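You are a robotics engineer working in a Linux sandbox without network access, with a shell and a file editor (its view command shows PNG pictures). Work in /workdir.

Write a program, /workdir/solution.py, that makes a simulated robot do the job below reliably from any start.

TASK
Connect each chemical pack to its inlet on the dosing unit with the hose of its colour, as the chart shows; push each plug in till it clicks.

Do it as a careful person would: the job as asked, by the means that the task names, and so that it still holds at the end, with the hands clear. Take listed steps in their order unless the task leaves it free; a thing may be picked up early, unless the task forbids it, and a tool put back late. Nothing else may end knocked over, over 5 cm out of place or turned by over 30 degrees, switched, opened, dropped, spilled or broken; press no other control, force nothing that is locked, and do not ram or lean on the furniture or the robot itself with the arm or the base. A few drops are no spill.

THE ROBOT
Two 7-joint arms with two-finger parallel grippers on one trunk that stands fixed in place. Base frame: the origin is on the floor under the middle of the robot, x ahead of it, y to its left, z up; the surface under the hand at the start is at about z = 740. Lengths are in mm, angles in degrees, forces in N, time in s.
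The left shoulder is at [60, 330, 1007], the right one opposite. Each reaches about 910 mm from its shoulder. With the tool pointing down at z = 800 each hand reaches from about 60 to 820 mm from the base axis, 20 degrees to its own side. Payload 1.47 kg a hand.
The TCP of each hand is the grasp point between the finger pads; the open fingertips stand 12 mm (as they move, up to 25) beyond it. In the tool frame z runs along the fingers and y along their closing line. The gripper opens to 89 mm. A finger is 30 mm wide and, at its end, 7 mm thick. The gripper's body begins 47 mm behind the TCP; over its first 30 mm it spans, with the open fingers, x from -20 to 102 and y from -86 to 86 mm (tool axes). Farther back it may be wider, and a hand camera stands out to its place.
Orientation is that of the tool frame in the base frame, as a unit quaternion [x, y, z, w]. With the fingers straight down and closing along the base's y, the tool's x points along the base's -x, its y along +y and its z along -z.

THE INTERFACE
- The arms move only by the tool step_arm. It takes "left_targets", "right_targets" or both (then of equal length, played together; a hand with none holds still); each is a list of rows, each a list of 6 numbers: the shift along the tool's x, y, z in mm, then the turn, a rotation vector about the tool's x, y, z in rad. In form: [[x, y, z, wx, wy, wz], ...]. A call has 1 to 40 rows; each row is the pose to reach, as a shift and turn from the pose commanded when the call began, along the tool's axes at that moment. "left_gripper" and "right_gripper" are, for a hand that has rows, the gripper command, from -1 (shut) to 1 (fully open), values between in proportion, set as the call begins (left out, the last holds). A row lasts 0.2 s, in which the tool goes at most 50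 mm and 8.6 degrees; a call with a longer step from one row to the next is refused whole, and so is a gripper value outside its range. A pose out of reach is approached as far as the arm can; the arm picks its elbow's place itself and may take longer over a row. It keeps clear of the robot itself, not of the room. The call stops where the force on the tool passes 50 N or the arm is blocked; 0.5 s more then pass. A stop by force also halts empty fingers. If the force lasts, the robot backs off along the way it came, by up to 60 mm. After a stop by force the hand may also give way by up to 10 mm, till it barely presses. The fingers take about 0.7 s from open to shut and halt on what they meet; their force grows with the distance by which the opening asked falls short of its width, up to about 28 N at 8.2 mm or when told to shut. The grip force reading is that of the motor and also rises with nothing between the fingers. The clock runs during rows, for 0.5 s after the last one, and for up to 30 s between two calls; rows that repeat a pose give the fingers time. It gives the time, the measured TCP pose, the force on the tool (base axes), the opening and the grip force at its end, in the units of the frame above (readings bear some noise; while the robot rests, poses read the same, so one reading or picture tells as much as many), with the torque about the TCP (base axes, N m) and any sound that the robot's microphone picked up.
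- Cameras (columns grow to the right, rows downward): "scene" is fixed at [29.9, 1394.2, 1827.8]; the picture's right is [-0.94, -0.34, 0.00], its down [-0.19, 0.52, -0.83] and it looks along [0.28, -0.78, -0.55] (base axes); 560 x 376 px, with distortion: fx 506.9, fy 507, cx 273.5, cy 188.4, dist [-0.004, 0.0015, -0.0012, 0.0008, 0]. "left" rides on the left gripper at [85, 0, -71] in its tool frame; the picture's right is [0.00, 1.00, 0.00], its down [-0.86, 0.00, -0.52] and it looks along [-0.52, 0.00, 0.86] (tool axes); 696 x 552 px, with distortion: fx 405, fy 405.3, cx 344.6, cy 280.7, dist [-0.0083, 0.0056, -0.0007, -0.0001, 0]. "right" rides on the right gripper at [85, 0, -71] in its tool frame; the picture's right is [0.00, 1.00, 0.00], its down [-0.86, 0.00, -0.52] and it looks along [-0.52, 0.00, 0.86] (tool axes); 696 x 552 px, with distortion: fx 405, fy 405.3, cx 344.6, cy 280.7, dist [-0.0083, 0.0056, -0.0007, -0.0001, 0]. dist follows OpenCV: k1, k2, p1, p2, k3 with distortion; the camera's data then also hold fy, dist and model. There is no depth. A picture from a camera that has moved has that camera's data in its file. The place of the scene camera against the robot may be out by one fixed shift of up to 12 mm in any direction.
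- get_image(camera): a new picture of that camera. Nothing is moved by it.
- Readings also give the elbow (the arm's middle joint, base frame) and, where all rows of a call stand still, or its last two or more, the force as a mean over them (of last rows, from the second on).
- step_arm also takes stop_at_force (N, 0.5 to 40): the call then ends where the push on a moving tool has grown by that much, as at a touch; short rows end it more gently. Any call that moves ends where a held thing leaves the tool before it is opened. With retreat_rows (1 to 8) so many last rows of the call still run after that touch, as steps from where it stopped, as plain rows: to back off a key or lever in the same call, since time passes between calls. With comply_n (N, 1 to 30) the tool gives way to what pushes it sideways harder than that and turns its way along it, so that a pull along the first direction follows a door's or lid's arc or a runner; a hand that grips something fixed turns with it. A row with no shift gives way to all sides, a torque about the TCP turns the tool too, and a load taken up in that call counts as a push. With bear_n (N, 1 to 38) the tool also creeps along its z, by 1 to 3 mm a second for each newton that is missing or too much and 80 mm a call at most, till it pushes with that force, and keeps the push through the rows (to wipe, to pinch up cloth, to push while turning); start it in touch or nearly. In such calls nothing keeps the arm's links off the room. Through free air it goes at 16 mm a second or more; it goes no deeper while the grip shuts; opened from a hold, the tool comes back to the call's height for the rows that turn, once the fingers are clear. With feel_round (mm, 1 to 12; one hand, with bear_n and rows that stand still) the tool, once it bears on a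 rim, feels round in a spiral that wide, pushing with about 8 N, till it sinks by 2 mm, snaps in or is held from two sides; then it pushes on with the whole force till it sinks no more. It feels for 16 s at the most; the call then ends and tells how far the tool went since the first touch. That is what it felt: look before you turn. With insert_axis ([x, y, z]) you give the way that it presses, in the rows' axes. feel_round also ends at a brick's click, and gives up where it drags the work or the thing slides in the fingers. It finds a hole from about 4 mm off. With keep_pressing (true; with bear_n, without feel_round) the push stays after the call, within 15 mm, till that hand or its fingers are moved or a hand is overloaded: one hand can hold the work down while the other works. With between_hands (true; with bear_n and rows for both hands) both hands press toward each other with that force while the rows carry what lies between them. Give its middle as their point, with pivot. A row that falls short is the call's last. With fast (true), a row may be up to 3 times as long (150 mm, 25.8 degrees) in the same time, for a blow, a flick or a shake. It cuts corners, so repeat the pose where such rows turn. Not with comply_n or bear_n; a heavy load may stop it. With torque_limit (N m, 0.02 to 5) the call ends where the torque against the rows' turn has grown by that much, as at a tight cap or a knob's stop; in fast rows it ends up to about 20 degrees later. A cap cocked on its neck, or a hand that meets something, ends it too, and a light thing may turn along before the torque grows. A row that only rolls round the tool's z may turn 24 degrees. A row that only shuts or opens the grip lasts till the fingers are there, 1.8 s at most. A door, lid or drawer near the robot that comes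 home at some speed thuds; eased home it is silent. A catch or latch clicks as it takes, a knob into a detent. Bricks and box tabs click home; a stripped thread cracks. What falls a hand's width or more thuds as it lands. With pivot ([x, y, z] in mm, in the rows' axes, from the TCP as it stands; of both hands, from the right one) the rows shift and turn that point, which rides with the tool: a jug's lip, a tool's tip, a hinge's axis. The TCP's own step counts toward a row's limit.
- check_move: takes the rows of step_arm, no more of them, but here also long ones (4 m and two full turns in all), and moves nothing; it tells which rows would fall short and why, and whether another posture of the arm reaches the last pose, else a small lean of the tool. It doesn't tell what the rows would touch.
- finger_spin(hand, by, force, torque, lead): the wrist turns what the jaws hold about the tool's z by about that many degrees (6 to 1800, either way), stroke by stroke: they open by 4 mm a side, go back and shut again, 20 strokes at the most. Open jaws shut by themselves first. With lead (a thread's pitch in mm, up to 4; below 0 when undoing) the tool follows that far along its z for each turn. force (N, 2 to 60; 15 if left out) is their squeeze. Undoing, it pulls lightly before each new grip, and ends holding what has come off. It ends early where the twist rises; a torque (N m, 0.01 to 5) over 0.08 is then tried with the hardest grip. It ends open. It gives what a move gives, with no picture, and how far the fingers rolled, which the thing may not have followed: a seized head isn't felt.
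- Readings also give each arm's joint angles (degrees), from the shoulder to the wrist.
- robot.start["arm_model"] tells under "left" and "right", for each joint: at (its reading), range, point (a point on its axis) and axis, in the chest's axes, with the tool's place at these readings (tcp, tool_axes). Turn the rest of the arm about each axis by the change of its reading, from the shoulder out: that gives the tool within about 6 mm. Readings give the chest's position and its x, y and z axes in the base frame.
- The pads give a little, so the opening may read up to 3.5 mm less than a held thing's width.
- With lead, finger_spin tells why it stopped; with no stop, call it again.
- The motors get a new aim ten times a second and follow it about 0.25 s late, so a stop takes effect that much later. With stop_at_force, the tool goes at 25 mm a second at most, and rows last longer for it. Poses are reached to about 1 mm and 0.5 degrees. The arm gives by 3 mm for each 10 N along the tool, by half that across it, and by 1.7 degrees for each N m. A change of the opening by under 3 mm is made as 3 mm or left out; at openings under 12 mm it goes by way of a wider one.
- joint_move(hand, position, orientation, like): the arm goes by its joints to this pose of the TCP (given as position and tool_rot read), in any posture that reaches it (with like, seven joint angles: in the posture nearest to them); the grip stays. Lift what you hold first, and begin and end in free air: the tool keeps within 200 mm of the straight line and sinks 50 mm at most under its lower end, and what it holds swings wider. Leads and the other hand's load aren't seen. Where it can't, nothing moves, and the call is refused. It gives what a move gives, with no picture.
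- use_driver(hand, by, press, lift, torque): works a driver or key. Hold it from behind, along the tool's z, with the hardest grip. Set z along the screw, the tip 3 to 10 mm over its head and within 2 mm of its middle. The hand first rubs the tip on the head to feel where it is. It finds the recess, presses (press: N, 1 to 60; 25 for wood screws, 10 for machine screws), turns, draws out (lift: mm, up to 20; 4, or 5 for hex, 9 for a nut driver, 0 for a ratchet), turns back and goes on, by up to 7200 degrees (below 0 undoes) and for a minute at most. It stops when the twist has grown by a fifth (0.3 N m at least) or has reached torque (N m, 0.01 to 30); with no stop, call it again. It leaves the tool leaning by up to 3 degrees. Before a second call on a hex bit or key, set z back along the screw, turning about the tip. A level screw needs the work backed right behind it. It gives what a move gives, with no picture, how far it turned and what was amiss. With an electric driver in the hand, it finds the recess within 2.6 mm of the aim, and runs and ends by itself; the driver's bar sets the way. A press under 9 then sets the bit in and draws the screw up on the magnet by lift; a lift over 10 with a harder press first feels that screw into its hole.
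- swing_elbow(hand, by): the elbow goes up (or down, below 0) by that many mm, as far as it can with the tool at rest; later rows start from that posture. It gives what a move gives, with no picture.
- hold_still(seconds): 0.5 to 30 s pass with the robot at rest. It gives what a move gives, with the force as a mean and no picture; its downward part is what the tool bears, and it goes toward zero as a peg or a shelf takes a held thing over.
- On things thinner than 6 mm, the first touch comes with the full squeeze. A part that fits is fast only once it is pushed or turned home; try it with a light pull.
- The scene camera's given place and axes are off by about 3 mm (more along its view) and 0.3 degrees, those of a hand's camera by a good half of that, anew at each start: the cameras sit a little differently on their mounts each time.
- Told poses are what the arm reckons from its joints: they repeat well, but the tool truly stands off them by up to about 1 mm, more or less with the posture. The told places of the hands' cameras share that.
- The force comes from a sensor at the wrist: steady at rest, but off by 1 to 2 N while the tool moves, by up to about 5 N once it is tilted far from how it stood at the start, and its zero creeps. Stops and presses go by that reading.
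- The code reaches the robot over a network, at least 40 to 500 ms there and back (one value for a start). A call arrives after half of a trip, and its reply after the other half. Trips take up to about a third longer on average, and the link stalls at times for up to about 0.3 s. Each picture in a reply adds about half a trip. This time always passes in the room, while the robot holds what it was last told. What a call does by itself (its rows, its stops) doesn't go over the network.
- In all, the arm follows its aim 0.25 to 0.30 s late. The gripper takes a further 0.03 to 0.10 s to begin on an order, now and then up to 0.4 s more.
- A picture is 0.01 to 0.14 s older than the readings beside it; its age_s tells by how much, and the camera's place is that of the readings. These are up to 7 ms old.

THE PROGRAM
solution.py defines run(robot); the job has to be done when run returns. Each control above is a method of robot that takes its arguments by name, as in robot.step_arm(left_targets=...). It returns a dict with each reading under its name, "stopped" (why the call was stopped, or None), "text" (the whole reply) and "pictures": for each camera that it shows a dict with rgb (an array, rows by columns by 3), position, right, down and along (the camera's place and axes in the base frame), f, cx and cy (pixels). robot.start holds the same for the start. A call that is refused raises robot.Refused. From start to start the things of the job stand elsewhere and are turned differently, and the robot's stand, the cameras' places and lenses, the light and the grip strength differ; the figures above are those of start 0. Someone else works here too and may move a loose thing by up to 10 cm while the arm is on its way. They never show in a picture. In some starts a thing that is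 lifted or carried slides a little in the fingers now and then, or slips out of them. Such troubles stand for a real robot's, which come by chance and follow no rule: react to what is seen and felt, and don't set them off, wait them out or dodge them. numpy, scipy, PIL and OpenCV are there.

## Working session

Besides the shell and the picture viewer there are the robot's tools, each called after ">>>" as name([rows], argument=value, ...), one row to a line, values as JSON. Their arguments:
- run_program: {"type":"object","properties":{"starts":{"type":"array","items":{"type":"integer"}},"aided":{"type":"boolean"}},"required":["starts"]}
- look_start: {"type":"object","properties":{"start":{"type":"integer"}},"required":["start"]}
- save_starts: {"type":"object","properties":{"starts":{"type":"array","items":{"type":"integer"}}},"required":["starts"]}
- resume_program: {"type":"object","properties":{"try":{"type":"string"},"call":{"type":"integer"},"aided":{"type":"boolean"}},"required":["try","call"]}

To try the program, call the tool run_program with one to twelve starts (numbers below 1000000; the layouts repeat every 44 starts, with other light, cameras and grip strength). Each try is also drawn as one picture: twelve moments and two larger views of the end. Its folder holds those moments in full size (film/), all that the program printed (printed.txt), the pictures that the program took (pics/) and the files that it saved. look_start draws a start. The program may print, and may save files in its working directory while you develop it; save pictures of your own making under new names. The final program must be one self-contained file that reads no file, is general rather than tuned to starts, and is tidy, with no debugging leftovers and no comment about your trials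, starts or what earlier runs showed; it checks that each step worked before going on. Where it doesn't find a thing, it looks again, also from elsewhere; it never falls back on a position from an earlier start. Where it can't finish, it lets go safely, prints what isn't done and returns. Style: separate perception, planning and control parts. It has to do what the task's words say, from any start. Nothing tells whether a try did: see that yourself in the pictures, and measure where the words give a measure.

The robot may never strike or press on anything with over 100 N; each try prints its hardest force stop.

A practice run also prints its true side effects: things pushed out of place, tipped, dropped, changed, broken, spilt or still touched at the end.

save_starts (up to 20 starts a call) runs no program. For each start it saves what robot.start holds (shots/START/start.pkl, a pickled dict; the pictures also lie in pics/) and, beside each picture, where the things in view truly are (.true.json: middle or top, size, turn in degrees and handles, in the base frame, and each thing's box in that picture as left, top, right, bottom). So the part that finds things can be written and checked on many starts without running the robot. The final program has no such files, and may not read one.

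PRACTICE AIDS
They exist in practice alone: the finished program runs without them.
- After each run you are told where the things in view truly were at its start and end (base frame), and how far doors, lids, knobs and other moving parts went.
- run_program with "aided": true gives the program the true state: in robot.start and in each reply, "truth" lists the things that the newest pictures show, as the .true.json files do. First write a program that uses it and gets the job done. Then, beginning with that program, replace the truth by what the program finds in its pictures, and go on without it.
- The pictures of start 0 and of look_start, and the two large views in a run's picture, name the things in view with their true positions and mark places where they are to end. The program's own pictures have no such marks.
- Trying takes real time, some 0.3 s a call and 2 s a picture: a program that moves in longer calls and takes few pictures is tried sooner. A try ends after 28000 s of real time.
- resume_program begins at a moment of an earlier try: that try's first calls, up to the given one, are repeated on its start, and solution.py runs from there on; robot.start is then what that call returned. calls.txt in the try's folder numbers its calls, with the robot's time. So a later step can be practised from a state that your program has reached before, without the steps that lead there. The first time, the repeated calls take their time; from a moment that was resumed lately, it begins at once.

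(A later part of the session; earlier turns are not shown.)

View /workdir/runs/025_start92/film.png

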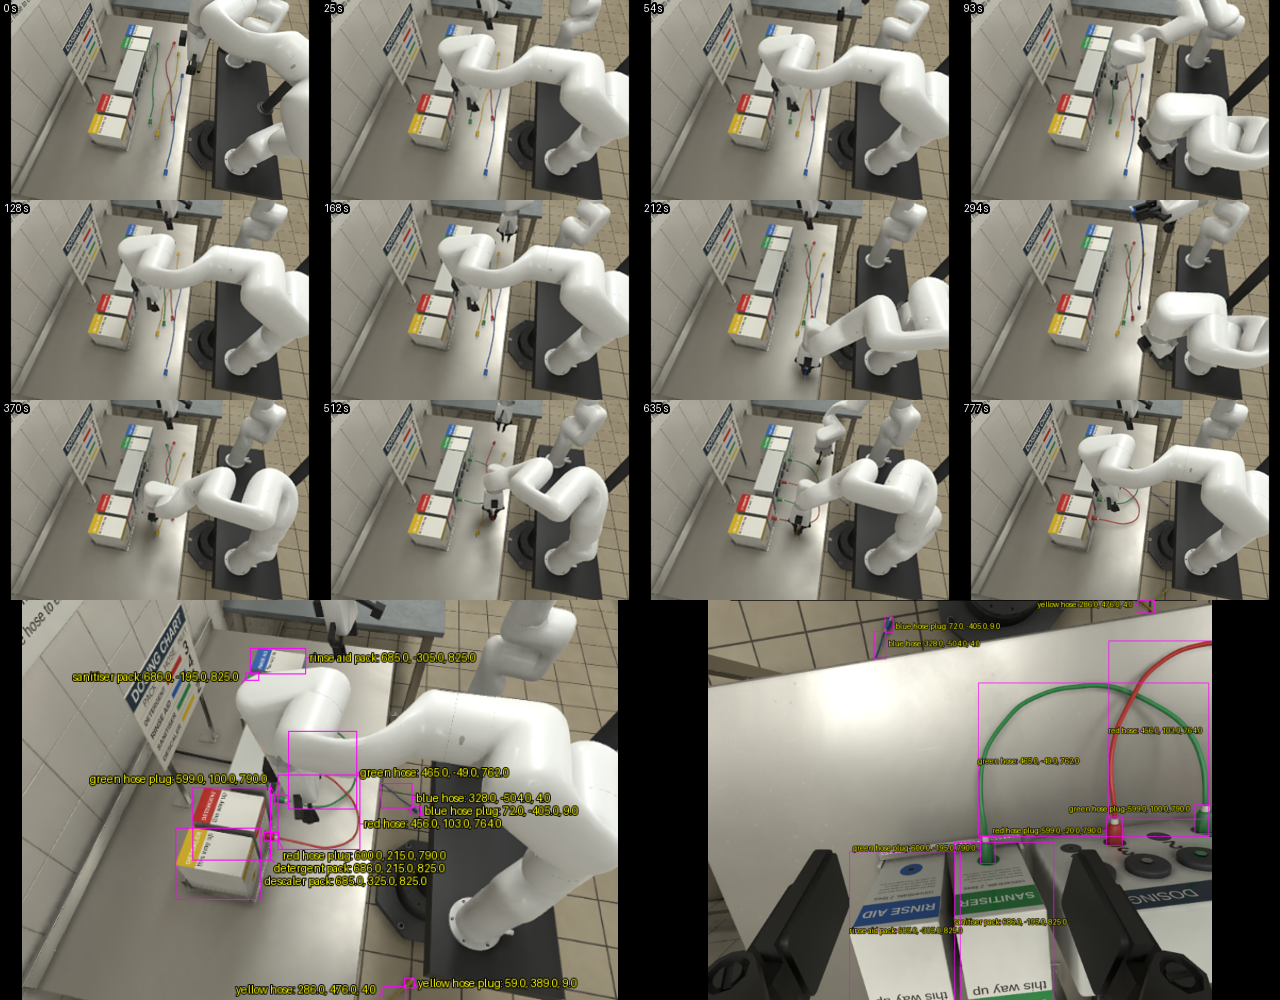

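```bash
cd /workdir && sed -n '205,225p;447,465p' runs/025_start92/log.txt | cut -c1-200; for s in 88 98 111 96 90; do echo == $s; grep -A9 "> lay_out" runs/025_start$s/log.txt | cut -c1-170; done | head -120
```

```text
#128    . l 6 P(462.1 -47.6 912.6|2.1 26.4 -0.0) F [0.1 0.2 -0.1] o28.0 J 40 10 9 120 -36 38 -103 t261/272  
#129    . l 4 P(462.2 -47.4 1030.0|2.1 26.2 -0.0) F [0.4 0.3 -0.2] o28.0 J 39 2 11 111 -26 54 -114 t263/273  
#129 > bring_back ()
#129 > lay_out (Hold(right blue-pack@[608.9 -304.8 789.8]:empty P(-1.9 0.0 24.8|-0.0 -26.0 0.0)))
#129    . place blue pack None None (P(442.7 -467.2 749.0|-85.2 0.0 0.0), 0.41, 28.00, False)
#130    . l 14 P(331.2 419.9 1100.1|40.0 0.1 -0.3) F [0.1 0.0 -0.1] o28.0 J 21 -43 -25 127 -16 93 -138 t267/278  
#131    . r 20 P(425.5 106.4 1355.6|24.3 78.7 0.1) F [-0.1 -0.7 -0.7] o17.6 J 58 -15 -0 105 -70 35 -107 t294/309  
#132    . r 21 P(434.6 -199.6 1099.1|-67.3 47.4 0.1) F [-1.0 -0.2 -0.4] o17.6 J 49 -10 -4 114 -44 96 -63 t315/333  
#133    . r 12 P(441.1 -455.2 815.4|-85.2 26.0 0.1) F [-0.7 -0.1 0.0] o17.6 J 24 2 -34 146 -46 34 -65 t331/354  
#134    . r 8 P(441.7 -454.6 779.5|-85.2 26.0 0.2) F [-0.6 -0.3 0.3] o17.6 J 23 10 -34 146 -48 27 -62 t333/357  
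#135    . r 6 P(441.5 -454.8 771.7|-85.2 26.0 0.2) F [-0.6 -0.4 0.1] o17.6 J 27 12 -37 146 -47 25 -62 t335/360  
#135 < descend 0.00
#136    . r 3 P(441.6 -454.8 771.8|-85.2 26.0 0.2) F [-0.7 -0.2 0.2] o27.7 J 27 12 -37 146 -47 25 -62 t337/362  
#137    . r 5 P(439.2 -428.1 825.9|-85.2 26.0 0.2) F [-0.6 -0.3 0.2] o27.7 J 30 -1 -35 146 -45 39 -63 t338/363  thud
#137 HEARD thud
#138    . r 6 P(439.8 -428.3 1029.6|-85.2 26.0 0.0) F [-0.2 -0.4 0.4] o27.7 J 32 -23 -28 129 -38 76 -77 t340/365  thud
#138 HEARD thud
#139    . l 16 P(481.6 241.3 1070.0|7.6 -15.0 0.2) F [0.2 0.2 -0.2] o88.8 J 39 4 -31 95 6 97 -164 t345/367  
#139    . r 16 P(480.1 -220.2 1070.5|-8.4 -15.3 -0.1) F [0.2 -0.6 0.5] o88.8 J 58 6 -49 94 9 97 -163 t345/367  
#141 < look_over Scene(r:403,158/101 y:469,258/84 g:447,195/90 y:393,-317/-101 r:474,-408/-101 g:524,-377/-69)
#141 tangle r/y@-43 g/r@-300 g/r@-104 g/y@-1
#302    . r 2 P(403.5 -102.4 1029.4|-33.5 26.0 0.1) F [0.3 -0.7 0.6] o28.0 J 49 -18 -2 129 -29 67 -89 t660/698  
#302 > bring_back ()
#302 > lay_out (Hold(left yellow-pack@[612.3 325.5 788.9]:empty P(-1.9 -0.0 24.7|-0.0 -25.8 0.0)))
#302    . place yellow pack None None (P(446.3 480.8 749.0|84.8 0.0 0.0), 0.05, 28.00, False)
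#303    . r 10 P(330.0 -419.8 1100.7|-40.1 0.1 -0.2) F [0.3 -0.8 1.0] o28.0 J 39 -49 -33 126 -25 98 -128 t664/702  
#304    . l 20 P(422.3 -97.0 1363.3|-18.4 80.1 -0.0) F [0.3 0.8 -0.6] o17.6 J 61 -15 0 103 -74 44 -102 t690/729  
#305    . l 21 P(439.1 263.5 1049.5|71.9 43.2 -0.0) F [0.0 0.8 -0.6] o17.6 J 47 -15 -11 125 -43 87 -62 t711/751  
#306    . l 10 P(444.1 468.5 815.6|84.7 25.9 -0.2) F [-0.3 0.6 -0.2] o17.6 J 26 3 -38 145 -46 33 -68 t724/767  
#307    . l 8 P(444.0 467.7 779.2|84.7 25.9 -0.2) F [0.0 0.8 -0.1] o17.6 J 25 11 -38 146 -47 25 -64 t726/770  
#308    . l 6 P(444.9 468.4 771.4|84.7 25.9 -0.2) F [-0.2 0.8 -0.1] o17.6 J 28 13 -41 145 -45 23 -65 t728/772  
#308 < descend 0.00
#309    . l 3 P(445.0 468.4 771.6|84.6 25.8 0.2) F [0.1 0.7 0.6] o28.0 J 28 13 -41 145 -44 24 -66 t730/775  
#310    . l 5 P(442.2 441.8 826.2|84.6 25.8 0.2) F [0.2 0.6 -0.2] o27.7 J 32 -0 -39 146 -45 38 -66 t732/778  thud
#310 HEARD thud
#311    . l 6 P(442.4 441.9 1029.5|84.6 25.8 0.2) F [0.2 0.8 -0.2] o27.7 J 33 -23 -30 129 -39 75 -79 t734/781  thud
#311 HEARD thud
#312    . l 16 P(481.8 240.6 1069.6|8.3 -15.0 0.2) F [0.1 0.7 -0.2] o88.8 J 62 5 -56 95 8 97 -166 t738/783  
#312    . r 16 P(479.4 -219.1 1070.3|-8.4 -15.0 -0.1) F [0.7 -0.7 1.1] o88.8 J 64 6 -56 94 9 97 -164 t738/783  
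#314 < look_over Scene()
== 88
#290 > lay_out (Hold(left yellow-pack@[609.5 325.0 789.1]:empty P(-2.3 0.0 24.8|-0.0 -25.9 0.0)))
#290    . place yellow pack None None (P(442.8 479.7 749.0|85.1 0.0 0.0), 0.05, 28.00, False)
#291    . r 14 P(329.9 -420.4 1099.5|-40.0 0.1 0.1) F [-0.2 -0.1 -0.2] o27.9 J 57 -60 -38 124 -34 106 -115 t543/574  
#292    . l 20 P(486.2 338.3 890.3|3.2 25.9 0.3) F [0.3 -0.3 -0.1] o17.7 J 174 14 -175 156 -1 12 -176 t546/577  
#292 TROUBLE the left arm fell short
#293    . l 20 P(486.7 338.6 794.1|3.6 26.0 0.3) F [0.1 -0.1 -0.8] o17.7 J 134 -11 -147 146 -95 1 -97 t550/583  
#294    . l 4 P(487.0 338.3 779.8|3.7 26.0 0.3) F [0.6 0.0 -0.3] o17.7 J 130 -15 -142 143 -105 4 -88 t552/585  
#295    . l 6 P(486.0 338.7 771.9|3.1 26.0 0.2) F [0.1 0.0 0.2] o17.7 J 129 -17 -141 142 -110 6 -84 t554/588  
#295 < descend 0.00
#296    . l 3 P(486.0 338.7 771.8|3.2 26.0 0.3) F [0.0 0.0 0.2] o27.6 J 129 -17 -141 142 -110 6 -84 t555/589  
== 98
#200 > lay_out (Hold(right yellow-inlet@[559.5 -10.9 789.5]:empty P(-2.2 0.0 24.9|-0.0 -26.0 0.0)))
#200    . place yellow inlet None None (P(394.5 -510.4 749.0|-85.0 0.0 0.0), 0.05, 28.00, False)
#201    . l 8 P(329.8 420.9 1099.0|40.2 -0.1 -0.1) F [-0.5 -0.1 0.0] o27.9 J 33 -47 -31 126 -22 96 -131 t402/425  
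#202    . r 20 P(368.7 32.1 1323.0|5.8 78.8 0.2) F [0.7 0.9 1.5] o17.6 J 64 -24 7 115 -75 65 -94 t427/453  
#203    . r 21 P(389.1 -361.1 971.7|-78.2 34.9 0.0) F [0.5 -0.4 0.5] o17.6 J 40 -30 -20 146 -46 76 -61 t450/479  
#204    . r 7 P(393.0 -498.3 816.1|-85.0 26.3 0.2) F [0.4 0.0 0.1] o17.6 J 27 -7 -47 153 -59 34 -64 t459/492  
#205    . r 8 P(392.4 -498.2 779.5|-85.0 26.3 0.1) F [0.3 -0.2 0.6] o17.6 J 26 4 -47 153 -60 24 -60 t461/496  
#206    . r 6 P(392.7 -497.9 771.7|-84.9 26.0 -0.3) F [0.3 0.0 0.3] o17.6 J 26 6 -47 153 -60 22 -60 t463/499  
#206 < descend 0.00
#207    . r 3 P(392.6 -497.9 771.7|-84.9 26.0 -0.3) F [0.4 0.0 0.4] o27.5 J 26 6 -47 153 -60 22 -60 t465/500  
== 111
#181 > lay_out (Hold(left red-pack@[509.7 214.2 789.8]:empty P(-1.1 -0.0 24.8|-0.0 -26.1 0.0)))
#181    . place red pack None None (P(344.3 479.7 749.0|84.9 0.0 0.0), 0.05, 28.00, False)
#182    . r 7 P(330.3 -421.1 1100.5|-40.1 -0.1 -0.3) F [-0.3 -0.1 0.0] o27.9 J 42 -51 -35 125 -27 100 -125 t347/385  
#183    . l 20 P(321.2 -96.6 1363.5|-18.1 80.0 0.1) F [0.5 -0.5 -0.8] o17.7 J 51 -23 20 108 -68 53 -102 t370/412  
#184    . l 21 P(336.6 261.5 1047.9|72.1 42.8 0.0) F [0.7 -0.3 -0.8] o17.7 J 31 -31 12 138 -33 90 -62 t391/436  
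#185    . l 10 P(343.4 466.3 815.5|85.0 25.9 -0.0) F [0.7 -0.7 -0.8] o17.7 J 9 -17 -26 163 -59 37 -62 t405/451  
#186    . l 8 P(343.3 466.4 779.1|85.0 25.9 -0.0) F [0.8 -0.8 -0.7] o17.7 J 7 -7 -26 162 -67 29 -53 t407/453  
#187    . l 6 P(343.4 466.4 771.7|85.0 25.8 -0.0) F [0.5 -0.7 -0.7] o17.7 J 7 -4 -26 162 -69 27 -51 t409/455  
#187 < descend 0.00
#188    . l 3 P(343.3 466.4 771.7|85.0 25.8 -0.0) F [0.7 -0.9 -0.6] o27.6 J 7 -4 -26 162 -69 27 -51 t411/456  
--
#216 > lay_out (Hold(left green-inlet@[510.6 99.2 789.4]:empty P(-1.8 -0.0 24.5|-0.0 -25.8 0.0)))
#216    . place green inlet None None (P(392.3 479.6 749.0|84.9 0.0 0.0), 2.35, 45.00, False)
#217    . r 10 P(330.0 -420.3 1100.1|-40.1 -0.1 0.2) F [-0.2 0.6 -0.4] o27.9 J 48 -55 -36 125 -29 102 -122 t469/513  
#218    . l 20 P(368.6 9.2 1259.3|-10.6 71.9 -0.1) F [1.1 -1.0 -0.9] o17.7 J 58 -36 5 130 -68 52 -98 t490/540  
#219    . l 21 P(376.1 118.9 1197.1|49.3 56.3 0.2) F [1.2 -0.7 -0.9] o17.7 J 48 -12 16 107 -50 106 -73 t510/568  
#220    . l 16 P(391.9 468.7 816.9|85.0 26.0 -0.2) F [1.2 -1.0 -0.8] o17.7 J 22 -8 -37 154 -56 36 -62 t531/595  
#221    . l 8 P(392.0 468.5 779.2|84.9 26.0 -0.2) F [1.0 -0.9 -0.7] o17.7 J 22 2 -37 154 -59 27 -56 t534/598  
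#222    . l 6 P(392.3 468.7 771.1|85.0 26.0 -0.2) F [0.9 -1.0 -0.6] o17.7 J 21 4 -37 154 -60 25 -55 t536/600  
#222 < descend 0.00
#223    . l 3 P(392.4 468.8 771.2|85.0 26.0 -0.2) F [0.9 -1.1 -0.5] o27.6 J 21 4 -37 154 -60 25 -55 t537/601  
== 96
#80 > lay_out (Hold(left blue-inlet@[509.7 -80.4 788.8]:empty P(-1.9 -0.0 24.9|-0.0 -25.9 0.0)))
#80    . place blue inlet None None (P(384.0 480.3 749.0|84.9 0.0 0.0), 1.95, 45.00, False)
#81    . r 6 P(329.6 -421.2 1099.4|-40.0 -0.3 0.0) F [0.4 0.0 -0.1] o28.1 J 39 -50 -33 126 -25 98 -128 t170/175  
#82    . l 20 P(359.1 -72.4 1326.6|-9.9 80.0 0.1) F [-0.1 -0.1 0.6] o17.5 J 40 -23 26 113 -69 54 -96 t194/204  
#83    . l 21 P(379.1 307.9 996.2|76.4 37.4 0.2) F [-0.1 0.1 0.6] o17.5 J 21 -27 7 143 -34 77 -65 t215/231  
#84    . l 8 P(384.3 466.8 814.5|84.6 25.9 -0.1) F [-0.3 0.1 0.2] o17.5 J 3 -8 -17 156 -54 34 -64 t227/245  
#85    . l 7 P(383.8 466.8 779.6|84.7 25.9 -0.1) F [0.1 0.3 0.5] o17.5 J 1 0 -18 156 -61 28 -56 t229/248  
#86    . l 6 P(384.4 466.7 771.6|84.6 25.9 -0.1) F [-0.2 0.4 0.5] o17.5 J 1 2 -18 155 -63 26 -54 t231/250  
#86 < descend 0.00
#87    . l 3 P(384.4 466.7 771.6|84.6 25.9 -0.1) F [0.0 0.1 0.6] o27.6 J 1 2 -18 155 -63 26 -54 t233/252  
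--
#115 > lay_out (Hold(left blue-inlet@[509.7 -80.4 788.8]:empty P(-2.2 -0.0 24.9|-0.0 -25.8 0.0)))
#115    . place blue inlet None None (P(384.0 480.3 749.0|84.9 0.0 0.0), 1.95, 45.00, False)
#116    . r 8 P(330.8 -420.4 1100.0|-39.7 -0.2 0.2) F [0.5 -0.3 -0.3] o28.1 J 38 -49 -33 126 -24 98 -129 t312/329  
#117    . l 20 P(360.6 -72.2 1327.6|-9.5 80.1 -0.3) F [0.0 -0.4 0.7] o17.5 J 41 -23 25 112 -70 55 -95 t337/361  
#118    . l 21 P(379.0 309.5 997.9|75.7 37.7 -0.0) F [0.0 -0.2 0.3] o17.5 J 23 -28 6 143 -35 77 -65 t358/388  
#119    . l 8 P(382.8 468.8 815.7|84.7 25.9 0.3) F [0.5 0.0 0.5] o17.5 J 4 -8 -19 156 -53 34 -64 t369/402  
#120    . l 8 P(382.9 468.9 779.9|84.8 25.8 0.4) F [0.0 -0.6 0.5] o17.5 J 3 0 -19 155 -60 28 -57 t372/405  
#121    . l 6 P(383.4 468.7 771.8|84.8 25.8 0.4) F [0.0 0.4 0.9] o17.5 J 3 2 -20 155 -62 27 -55 t374/407  
#121 < descend 0.00
#122    . l 3 P(383.2 468.7 771.6|84.8 25.8 0.4) F [0.0 0.3 1.1] o27.6 J 3 2 -20 155 -62 27 -54 t376/408  
== 90
#98 > lay_out (Hold(right blue-pack@[560.8 -255.1 789.1]:empty P(-2.2 -0.0 25.5|-0.0 -26.1 0.0)))
#98    . place blue pack None None (P(393.7 -409.7 749.0|-85.2 0.0 0.0), 0.05, 28.00, False)
#99    . l 7 P(329.5 420.1 1099.6|40.0 0.0 -0.3) F [0.0 -0.3 -0.3] o27.9 J 83 -78 -37 121 -45 124 -96 t179/191  
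#100    . r 20 P(366.8 108.0 1305.9|17.3 75.3 0.2) F [0.6 -1.1 -0.9] o17.6 J -1 -35 49 115 -33 29 -117 t201/217  
#101    . r 21 P(383.1 -98.0 1148.4|-59.9 50.6 0.1) F [-0.1 -0.7 -0.4] o17.6 J -37 -40 72 104 -13 90 -90 t221/242  
#102    . r 14 P(393.0 -397.9 815.8|-85.5 26.4 0.2) F [0.0 -0.4 -0.1] o17.6 J -64 -19 67 158 -18 30 -76 t239/265  
#103    . r 8 P(393.3 -397.7 779.5|-85.3 25.7 0.1) F [0.0 -0.4 -0.2] o17.6 J -88 -14 90 157 -29 24 -67 t242/268  
#104    . r 6 P(392.8 -397.9 772.1|-85.5 26.1 -0.1) F [0.1 -0.5 0.1] o17.6 J -95 -16 96 157 -28 23 -66 t244/270  
#104 < descend 0.00
#105    . r 3 P(392.7 -397.9 772.0|-85.4 26.4 0.3) F [0.0 -0.6 -0.2] o27.5 J -94 -16 96 157 -29 22 -66 t245/271  
--
#229 > lay_out (Hold(right blue-pack@[560.8 -255.1 789.1]:empty P(-1.9 0.0 25.3|-0.0 -26.0 0.0)))
#229    . place blue pack None None (P(393.7 -409.7 749.0|-85.2 0.0 0.0), 0.05, 28.00, False)
#230    . l 6 P(329.2 420.8 1099.7|39.9 -0.3 -0.2) F [0.0 0.3 -0.2] o27.9 J 81 -78 -37 121 -45 123 -97 t494/524  
#231    . r 20 P(369.6 131.9 1329.3|20.4 77.0 -0.1) F [0.4 -1.1 -0.7] o17.6 J 44 -15 21 106 -68 45 -101 t516/550  
#232    . r 21 P(384.0 -120.8 1123.7|-64.3 48.9 0.1) F [0.3 -0.6 0.0] o17.6 J 36 -5 22 106 -40 105 -60 t537/575  
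#233    . r 13 P(392.1 -396.6 815.3|-85.4 26.1 -0.2) F [0.6 -0.3 -0.5] o17.6 J 14 -7 -14 155 -46 40 -56 t554/596  
#234    . r 8 P(392.2 -396.1 779.7|-85.4 26.1 -0.2) F [0.4 -0.5 -0.1] o17.6 J 13 0 -14 155 -52 34 -50 t557/599  
#235    . r 6 P(392.4 -396.2 771.2|-85.4 26.1 -0.2) F [0.1 -0.6 -0.2] o17.6 J 13 2 -14 154 -54 32 -48 t558/601  
#235 < descend 0.00
#236    . r 3 P(392.3 -396.1 771.2|-85.4 26.1 -0.2) F [0.1 -0.5 -0.2] o27.5 J 13 2 -14 154 -54 32 -48 t560/602  
```

```bash
cd /workdir && sed -n '1,260p' src/c_planning.py
```

```text
# ======================================================================================
# Planning
# ======================================================================================

PLUGGING_TILT = 26.0        # keeps the gripper's body off the station while the barrel is pushed home
FINGER_SETBACK = 2.0        # of the fingers' front corners behind the barrel's front
HOVER = 60.0                # from where a grasp is approached
CARRY_HEIGHT = 88.0         # over the table, of a plug that comes up to its socket
PLUG_BOXES = np.array([[(-x, -r, -r), (x, r, r)] for x, r in ((BARREL_HALF + 1.0, BARREL_R), (TIP[0], COLLAR_R))])
HANDS_APART = 380.0         # how far apart two plugs have to lie to be taken by both hands


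@dataclass(eq=False)
class Socket:
    """The pose has its origin in the mouth and its x leading in."""
    colour: str
    kind: str
    pose: Pose
    state: str = "empty"        # then "entered" and "clicked"
    misses: int = 0             # how often its plug could not be plugged from where it now lies
    snags: int = 0              # how often its hose was caught on the way to it
    presses: int = 0            # how often its plug was taken anew to be pushed home

    @property
    def radius(self):
        return PACK_DISC_R if self.kind == "pack" else INLET_DISC_R

    @property
    def seat(self):
        """The pose of a plug that is home."""
        return self.pose.slid([-BARREL_HALF, 0.0, 0.0])


@dataclass
class Station:
    frame: Pose
    sockets: list

    def y(self, thing):
        """How far to the left of the station's middle a socket or a plug is."""
        return float(self.frame.local(thing.pose.p)[1])

    def back(self, point):
        """How far in front of the station a point is."""
        return float(-self.frame.local(point)[0])

    def free_sockets(self, colour):
        """Left to right."""
        return sorted((s for s in self.sockets if s.colour == colour and s.state == "empty"), key=self.y, reverse=True)

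    def mate(self, socket):
        return next(s for s in self.sockets if s.colour == socket.colour and s is not socket)

    def side(self, socket):
        """1 for the left one of a hose's sockets, -1 for the right one."""
        return HANDS[self.hand_for(socket)]

    def hand_for(self, socket):
        """The left end of a hose is plugged by the left hand, and the right end by the right."""
        return "left" if self.y(socket) > self.y(self.mate(socket)) else "right"

    def pose(self, back, side, height, tilt, yaw=0.0):
        """A tool pose so far in front of the station, to its left and over the table."""
        return self.frame @ Pose(np.array([-back, side, height], float), tool_axes(yaw, tilt))

    def in_loop(self, colour, points):
        """How far points lie, seen from above, inside the loop that a connected hose makes; below 0 outside."""
        a, b = (self.y(s) for s in self.sockets if s.colour == colour)
        radius = abs(a - b) / 2
        legs = 2 * BARREL_HALF + COLLAR + (HOSE_LENGTH - np.pi * radius) / 2
        local = self.frame.local(points)
        return radius - np.hypot(np.maximum(-local[..., 0] - legs, 0.0), local[..., 1] - (a + b) / 2)

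    def snares(self, socket):
        """The colours of the loops that a plug must not lie in: on its way to this socket its hose would hook round them."""
        side = self.side(socket)
        return [colour for colour in COLOURS if all(side * (self.y(s) - self.y(socket)) > 0 for s in self.sockets if s.colour == colour)]

    def is_snared(self, end, colour):
        """Whether an end's plug lies in such a loop, or so near to a loop to come that it may get into it."""
        margin = -22.0 if self.free_sockets(colour) else 5.0
        return end.plug is not None and colour in self.snares(end.socket) and self.in_loop(colour, end.plug.pose.p) > margin

    def on_hose(self, colour, points):
        """Points at the height that a hose has there: it lies on the table, or sags down to it from its sockets."""
        hanging = 0.0 if self.free_sockets(colour) else np.interp(-self.frame.local(points)[..., 0], [70.0, 230.0], [46.0, 0.0])
        return points + (TABLE + HOSE_R + hanging - points[..., 2])[..., None] * UP

    def boxes(self):
        """What the gripper has to keep off, as lower and upper corners in the station's frame."""
        ys = [self.y(s) for s in self.sockets]
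        boxes = [([0, min(ys) - PACK_HALF_WIDTH, 0], [STATION_DEPTH, max(ys) + PACK_HALF_WIDTH, STATION_HEIGHT]),
                 ([CHART_BEHIND - 20, min(ys), 0], [STATION_DEPTH, max(ys), 600])]
        for socket, y in zip(self.sockets, ys):
            if socket.kind == "pack":
                boxes.append(([-RAIL_OUT, y - PACK_HALF_WIDTH, 0], [0, y + PACK_HALF_WIDTH, RAIL_HEIGHT]))
            else:
                boxes.append(([-PUMP_OUT, y - PUMP_R, PUMP_HEIGHT - PUMP_R], [0, y + PUMP_R, PUMP_HEIGHT + PUMP_R]))
            if socket.state != "empty":
                z = self.frame.local(socket.pose.p)[2]
                boxes.append(([-2 * BARREL_HALF - COLLAR - 6, y - BARREL_R, z - BARREL_R], [0, y + BARREL_R, z + BARREL_R]))
        return np.array(boxes, float)

    def clearance(self, tool, opening):
        return box_distance(self.frame.local(tool.apply(gripper_points(opening))), self.boxes())

    def backed_off(self, tool, opening, margin):
        """The tool pose, drawn away from the station till it is clear by the margin."""
        while (lack := margin - self.clearance(tool, opening)) > 0:
            tool = tool.shifted(-self.frame.R[:, 0] * max(lack, 2.0))
        return tool


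def box_distance(points, boxes):
    """The least distance of points from boxes; below 0 inside."""
    beyond = np.maximum(boxes[:, None, 0] - points, points - boxes[:, None, 1])
    return float((np.linalg.norm(np.maximum(beyond, 0), axis=-1) + np.minimum(beyond.max(-1), 0)).min())


@lru_cache
def gripper_points(opening):
    """Points along the outer edges of the gripper, its camera and the wrist, in the tool frame."""
    pad, knuckle = opening / 2 + PAD_THICK, 51.0 + 0.46 * opening
    edges = [[(x * PAD_HALF, pad, FINGER_END), (x * PAD_HALF, pad + 6, 17), (x * PAD_HALF, pad + 7, -5),
              (x * PAD_HALF, knuckle - 5, -30), (x * PAD_HALF, knuckle, -42), (x * 20, knuckle - 3, -55),
              (x * 30, 53, -80), (x * 30, 53, -150), (x * 32, 32, -180), (x * 32, 32, -300)] for x in (1, -1)]
    edges += [[(-20, 0, -47), (-20, 50, -47)], [(-56, 0, -78), (-56, 28, -78), (-56, 28, -120), (-45, 0, -180), (-45, 0, -300)],
              [(30, 25, -47), (96, 14, -62), (108, 14, -87), (45, 0, -180), (45, 0, -300)], [(0, 45, -180), (0, 45, -300)]]
    points = np.vstack([np.linspace(a, b, 2 + int(np.linalg.norm(np.subtract(a, b)) / 10))
                        for edge in edges for a, b in zip(edge, edge[1:])])
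    return np.vstack([points, points * [1, -1, 1]])


def lowest_point(tool, opening):
    return float(tool.apply(gripper_points(opening))[:, 2].min() - TABLE)


# --------------------------------------------------------------------------- reach and routes

def wrist_yaw(hand, yaw):
    """The yaw as the wrist of this hand winds it: from -60 to 300 towards the hand's own side."""
    side = HANDS[hand]
    return side * ((side * yaw + 60.0) % 360.0 - 60.0)


def strain(hand, *tools):
    """How awkward it is for an arm to go through tool poses: 0 where it is easy, infinite out of its range."""
    side = HANDS[hand]
    yaws = np.array([side * wrist_yaw(hand, tool_angles(tool.R)[0]) for tool in tools])
    across = np.array([-side * tool.p[1] for tool in tools])
    folded = np.array([225.0 - np.linalg.norm(tool.apply(-WRIST * UP) - SHOULDER * [1, side, 1]) for tool in tools])
    if yaws.min() < -35.0 or yaws.max() > 250.0 or across.max() > 260.0 or folded.max() > 35.0:
        return np.inf
    return float(np.maximum([-yaws / 5, (yaws - 150) / 20, across / 100, folded / 8], 0.0).sum())


def routes(starts, goals, station, openings):
    """For each hand, waypoints that wind the wrist the way it can go and keep off the station.

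    The hands arrive together, and they turn early, so that a hose between them bends away from the station.
    """
    angles = {hand: np.array([tool_angles(starts[hand].R), tool_angles(goals[hand].R)]) for hand in goals}
    for hand in goals:
        angles[hand][:, 0] = wrist_yaw(hand, angles[hand][:, 0])
    length = max(max(starts[hand].gap(goal)[0], 5.0 * np.ptp(angles[hand], axis=0).max()) for hand, goal in goals.items())
    shares = np.linspace(0.0, 1.0, 2 + int(length / 36.0))[1:-1]
    paths = {}
    for hand, goal in goals.items():
        start, opening, (first, last) = starts[hand], openings[hand], angles[hand]
        path = [Pose(start.p + s * (goal.p - start.p), tool_axes(*(first + s * (1.6 - 0.6 * s) * (last - first)))) for s in shares]
        if station is not None:
            margins = np.minimum(station.clearance(start, opening) + 0.2 * shares * length,
                                 station.clearance(goal, opening) + 0.2 * (1 - shares) * length)
            path = [station.backed_off(pose, opening, min(margin, 20.0) - 0.5) for pose, margin in zip(path, margins)]
        paths[hand] = path + [goal]
    return paths


def carry_stops(station, start, goal, slack, snags):
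    """The poses by which a plug is carried: up till its hose is clear of the loose ones, then out round the loops.

    After each snag the way is another.
    """
    back, height = ((215.0, 190.0), (140.0, 130.0), (265.0, 130.0))[snags % 3]
    lifted = start.slid([-slack, 0.0, 0.0])
    yaws = [heading(station.frame.R.T @ pose.R[:, 0]) for pose in (start, goal)]
    near, far = (goal, start) if abs(yaws[0]) > abs(yaws[1]) else (start, goal)
    side = station.frame.local(far.towards(near, 0.3).p)[1]
    outside = station.frame @ Pose(np.array([-back, side, height]), axis_frame(0.62 * max(yaws, key=abs)))
    return [start.towards(lifted, 0.25).shifted(25.0 * UP), Pose(np.r_[lifted.p[:2], TABLE + 130.0], start.R), outside,
            Pose(np.r_[goal.p[:2], TABLE + CARRY_HEIGHT], goal.R)]


def laying_stops(station, side, place):
    """The poses of a plug by which its hose is held up till it dangles, and then laid along the table up to a place."""
    x, y, _ = station.frame.local(place.p)
    ys = np.interp([0.0, 0.07, 0.25, 0.63], [0.0, 1.0], [-side * 130.0, y])
    stops = zip(ys, PLUGS_APART + np.array([55.0, 0.0, -35.0, -265.0]), (-25.0, -10.0, 20.0, 70.0), (54.0, 54.0, 45.0, 20.0))
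    return [station.frame @ Pose(np.array([x, y, height]), axis_frame(side * yaw, pitch))
            for y, height, yaw, pitch in stops] + [place.shifted(45.0 * UP)]


def overview(station, again=0):
    """The poses from which the hands see the whole table; others each time that they are asked for again."""
    back, side = ((130.0, 230.0), (150.0, 340.0), (100.0, 160.0))[again % 3]
    return {hand: station.pose(back, sign * side, 330.0, -15.0, sign * 8.0) for hand, sign in HANDS.items()}


def parking(hand):
    return Pose(np.array([330.0, 420.0 * HANDS[hand], 1100.0]), tool_axes(40.0 * HANDS[hand], 0.0))


# --------------------------------------------------------------------------- grasps

@dataclass(eq=False)
class End:
    """A loose end of a hose: its socket, its plug if that is in sight, and about where the plug ought to lie."""
    socket: Socket
    plug: Plug
    rest: Pose


@dataclass
class Grasp:
    """A way to take hold: "plug" is fit to push the plug home, "shift" only to move it, "drag" takes its hose.

    thing is what comes between the fingers, with its x towards the tip; the plug's middle lies so far beyond it.
    """
    kind: str
    hand: str
    end: End
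    thing: Pose
    tool: Pose
    opening: float
    cost: float
    beyond: float = 0.0

    @property
    def width(self):
        return 2 * (HOSE_R if self.kind == "drag" else BARREL_R)

    @property
    def hover(self):
        return self.tool.shifted(HOVER * UP) if self.kind == "plug" else self.tool.slid([0.0, 0.0, -HOVER])

    def tool_for(self, place):
        """The tool pose, rolled upright, that lays the plug down at a place."""
        held = level(self.thing).inverse() @ self.tool
        roll = tool_angles(held.R)[2] * np.sign(held.R[0, 0])
        tool = place.slid([-self.beyond, 0.0, 0.0]).turned(0.0, 0.0, roll) @ held
        return tool.shifted(max(0.8 - lowest_point(tool, 24), 0.8) * UP)

    def strain_to(self, place):
        """How awkward it is to take the plug to a place; infinite if the wrist would wind the long way round."""
        tools = self.tool, self.tool_for(place)
        first, last = (wrist_yaw(self.hand, tool_angles(tool.R)[0]) for tool in tools)
        return strain(self.hand, *tools) if abs(last - first) < 180.0 else np.inf
```

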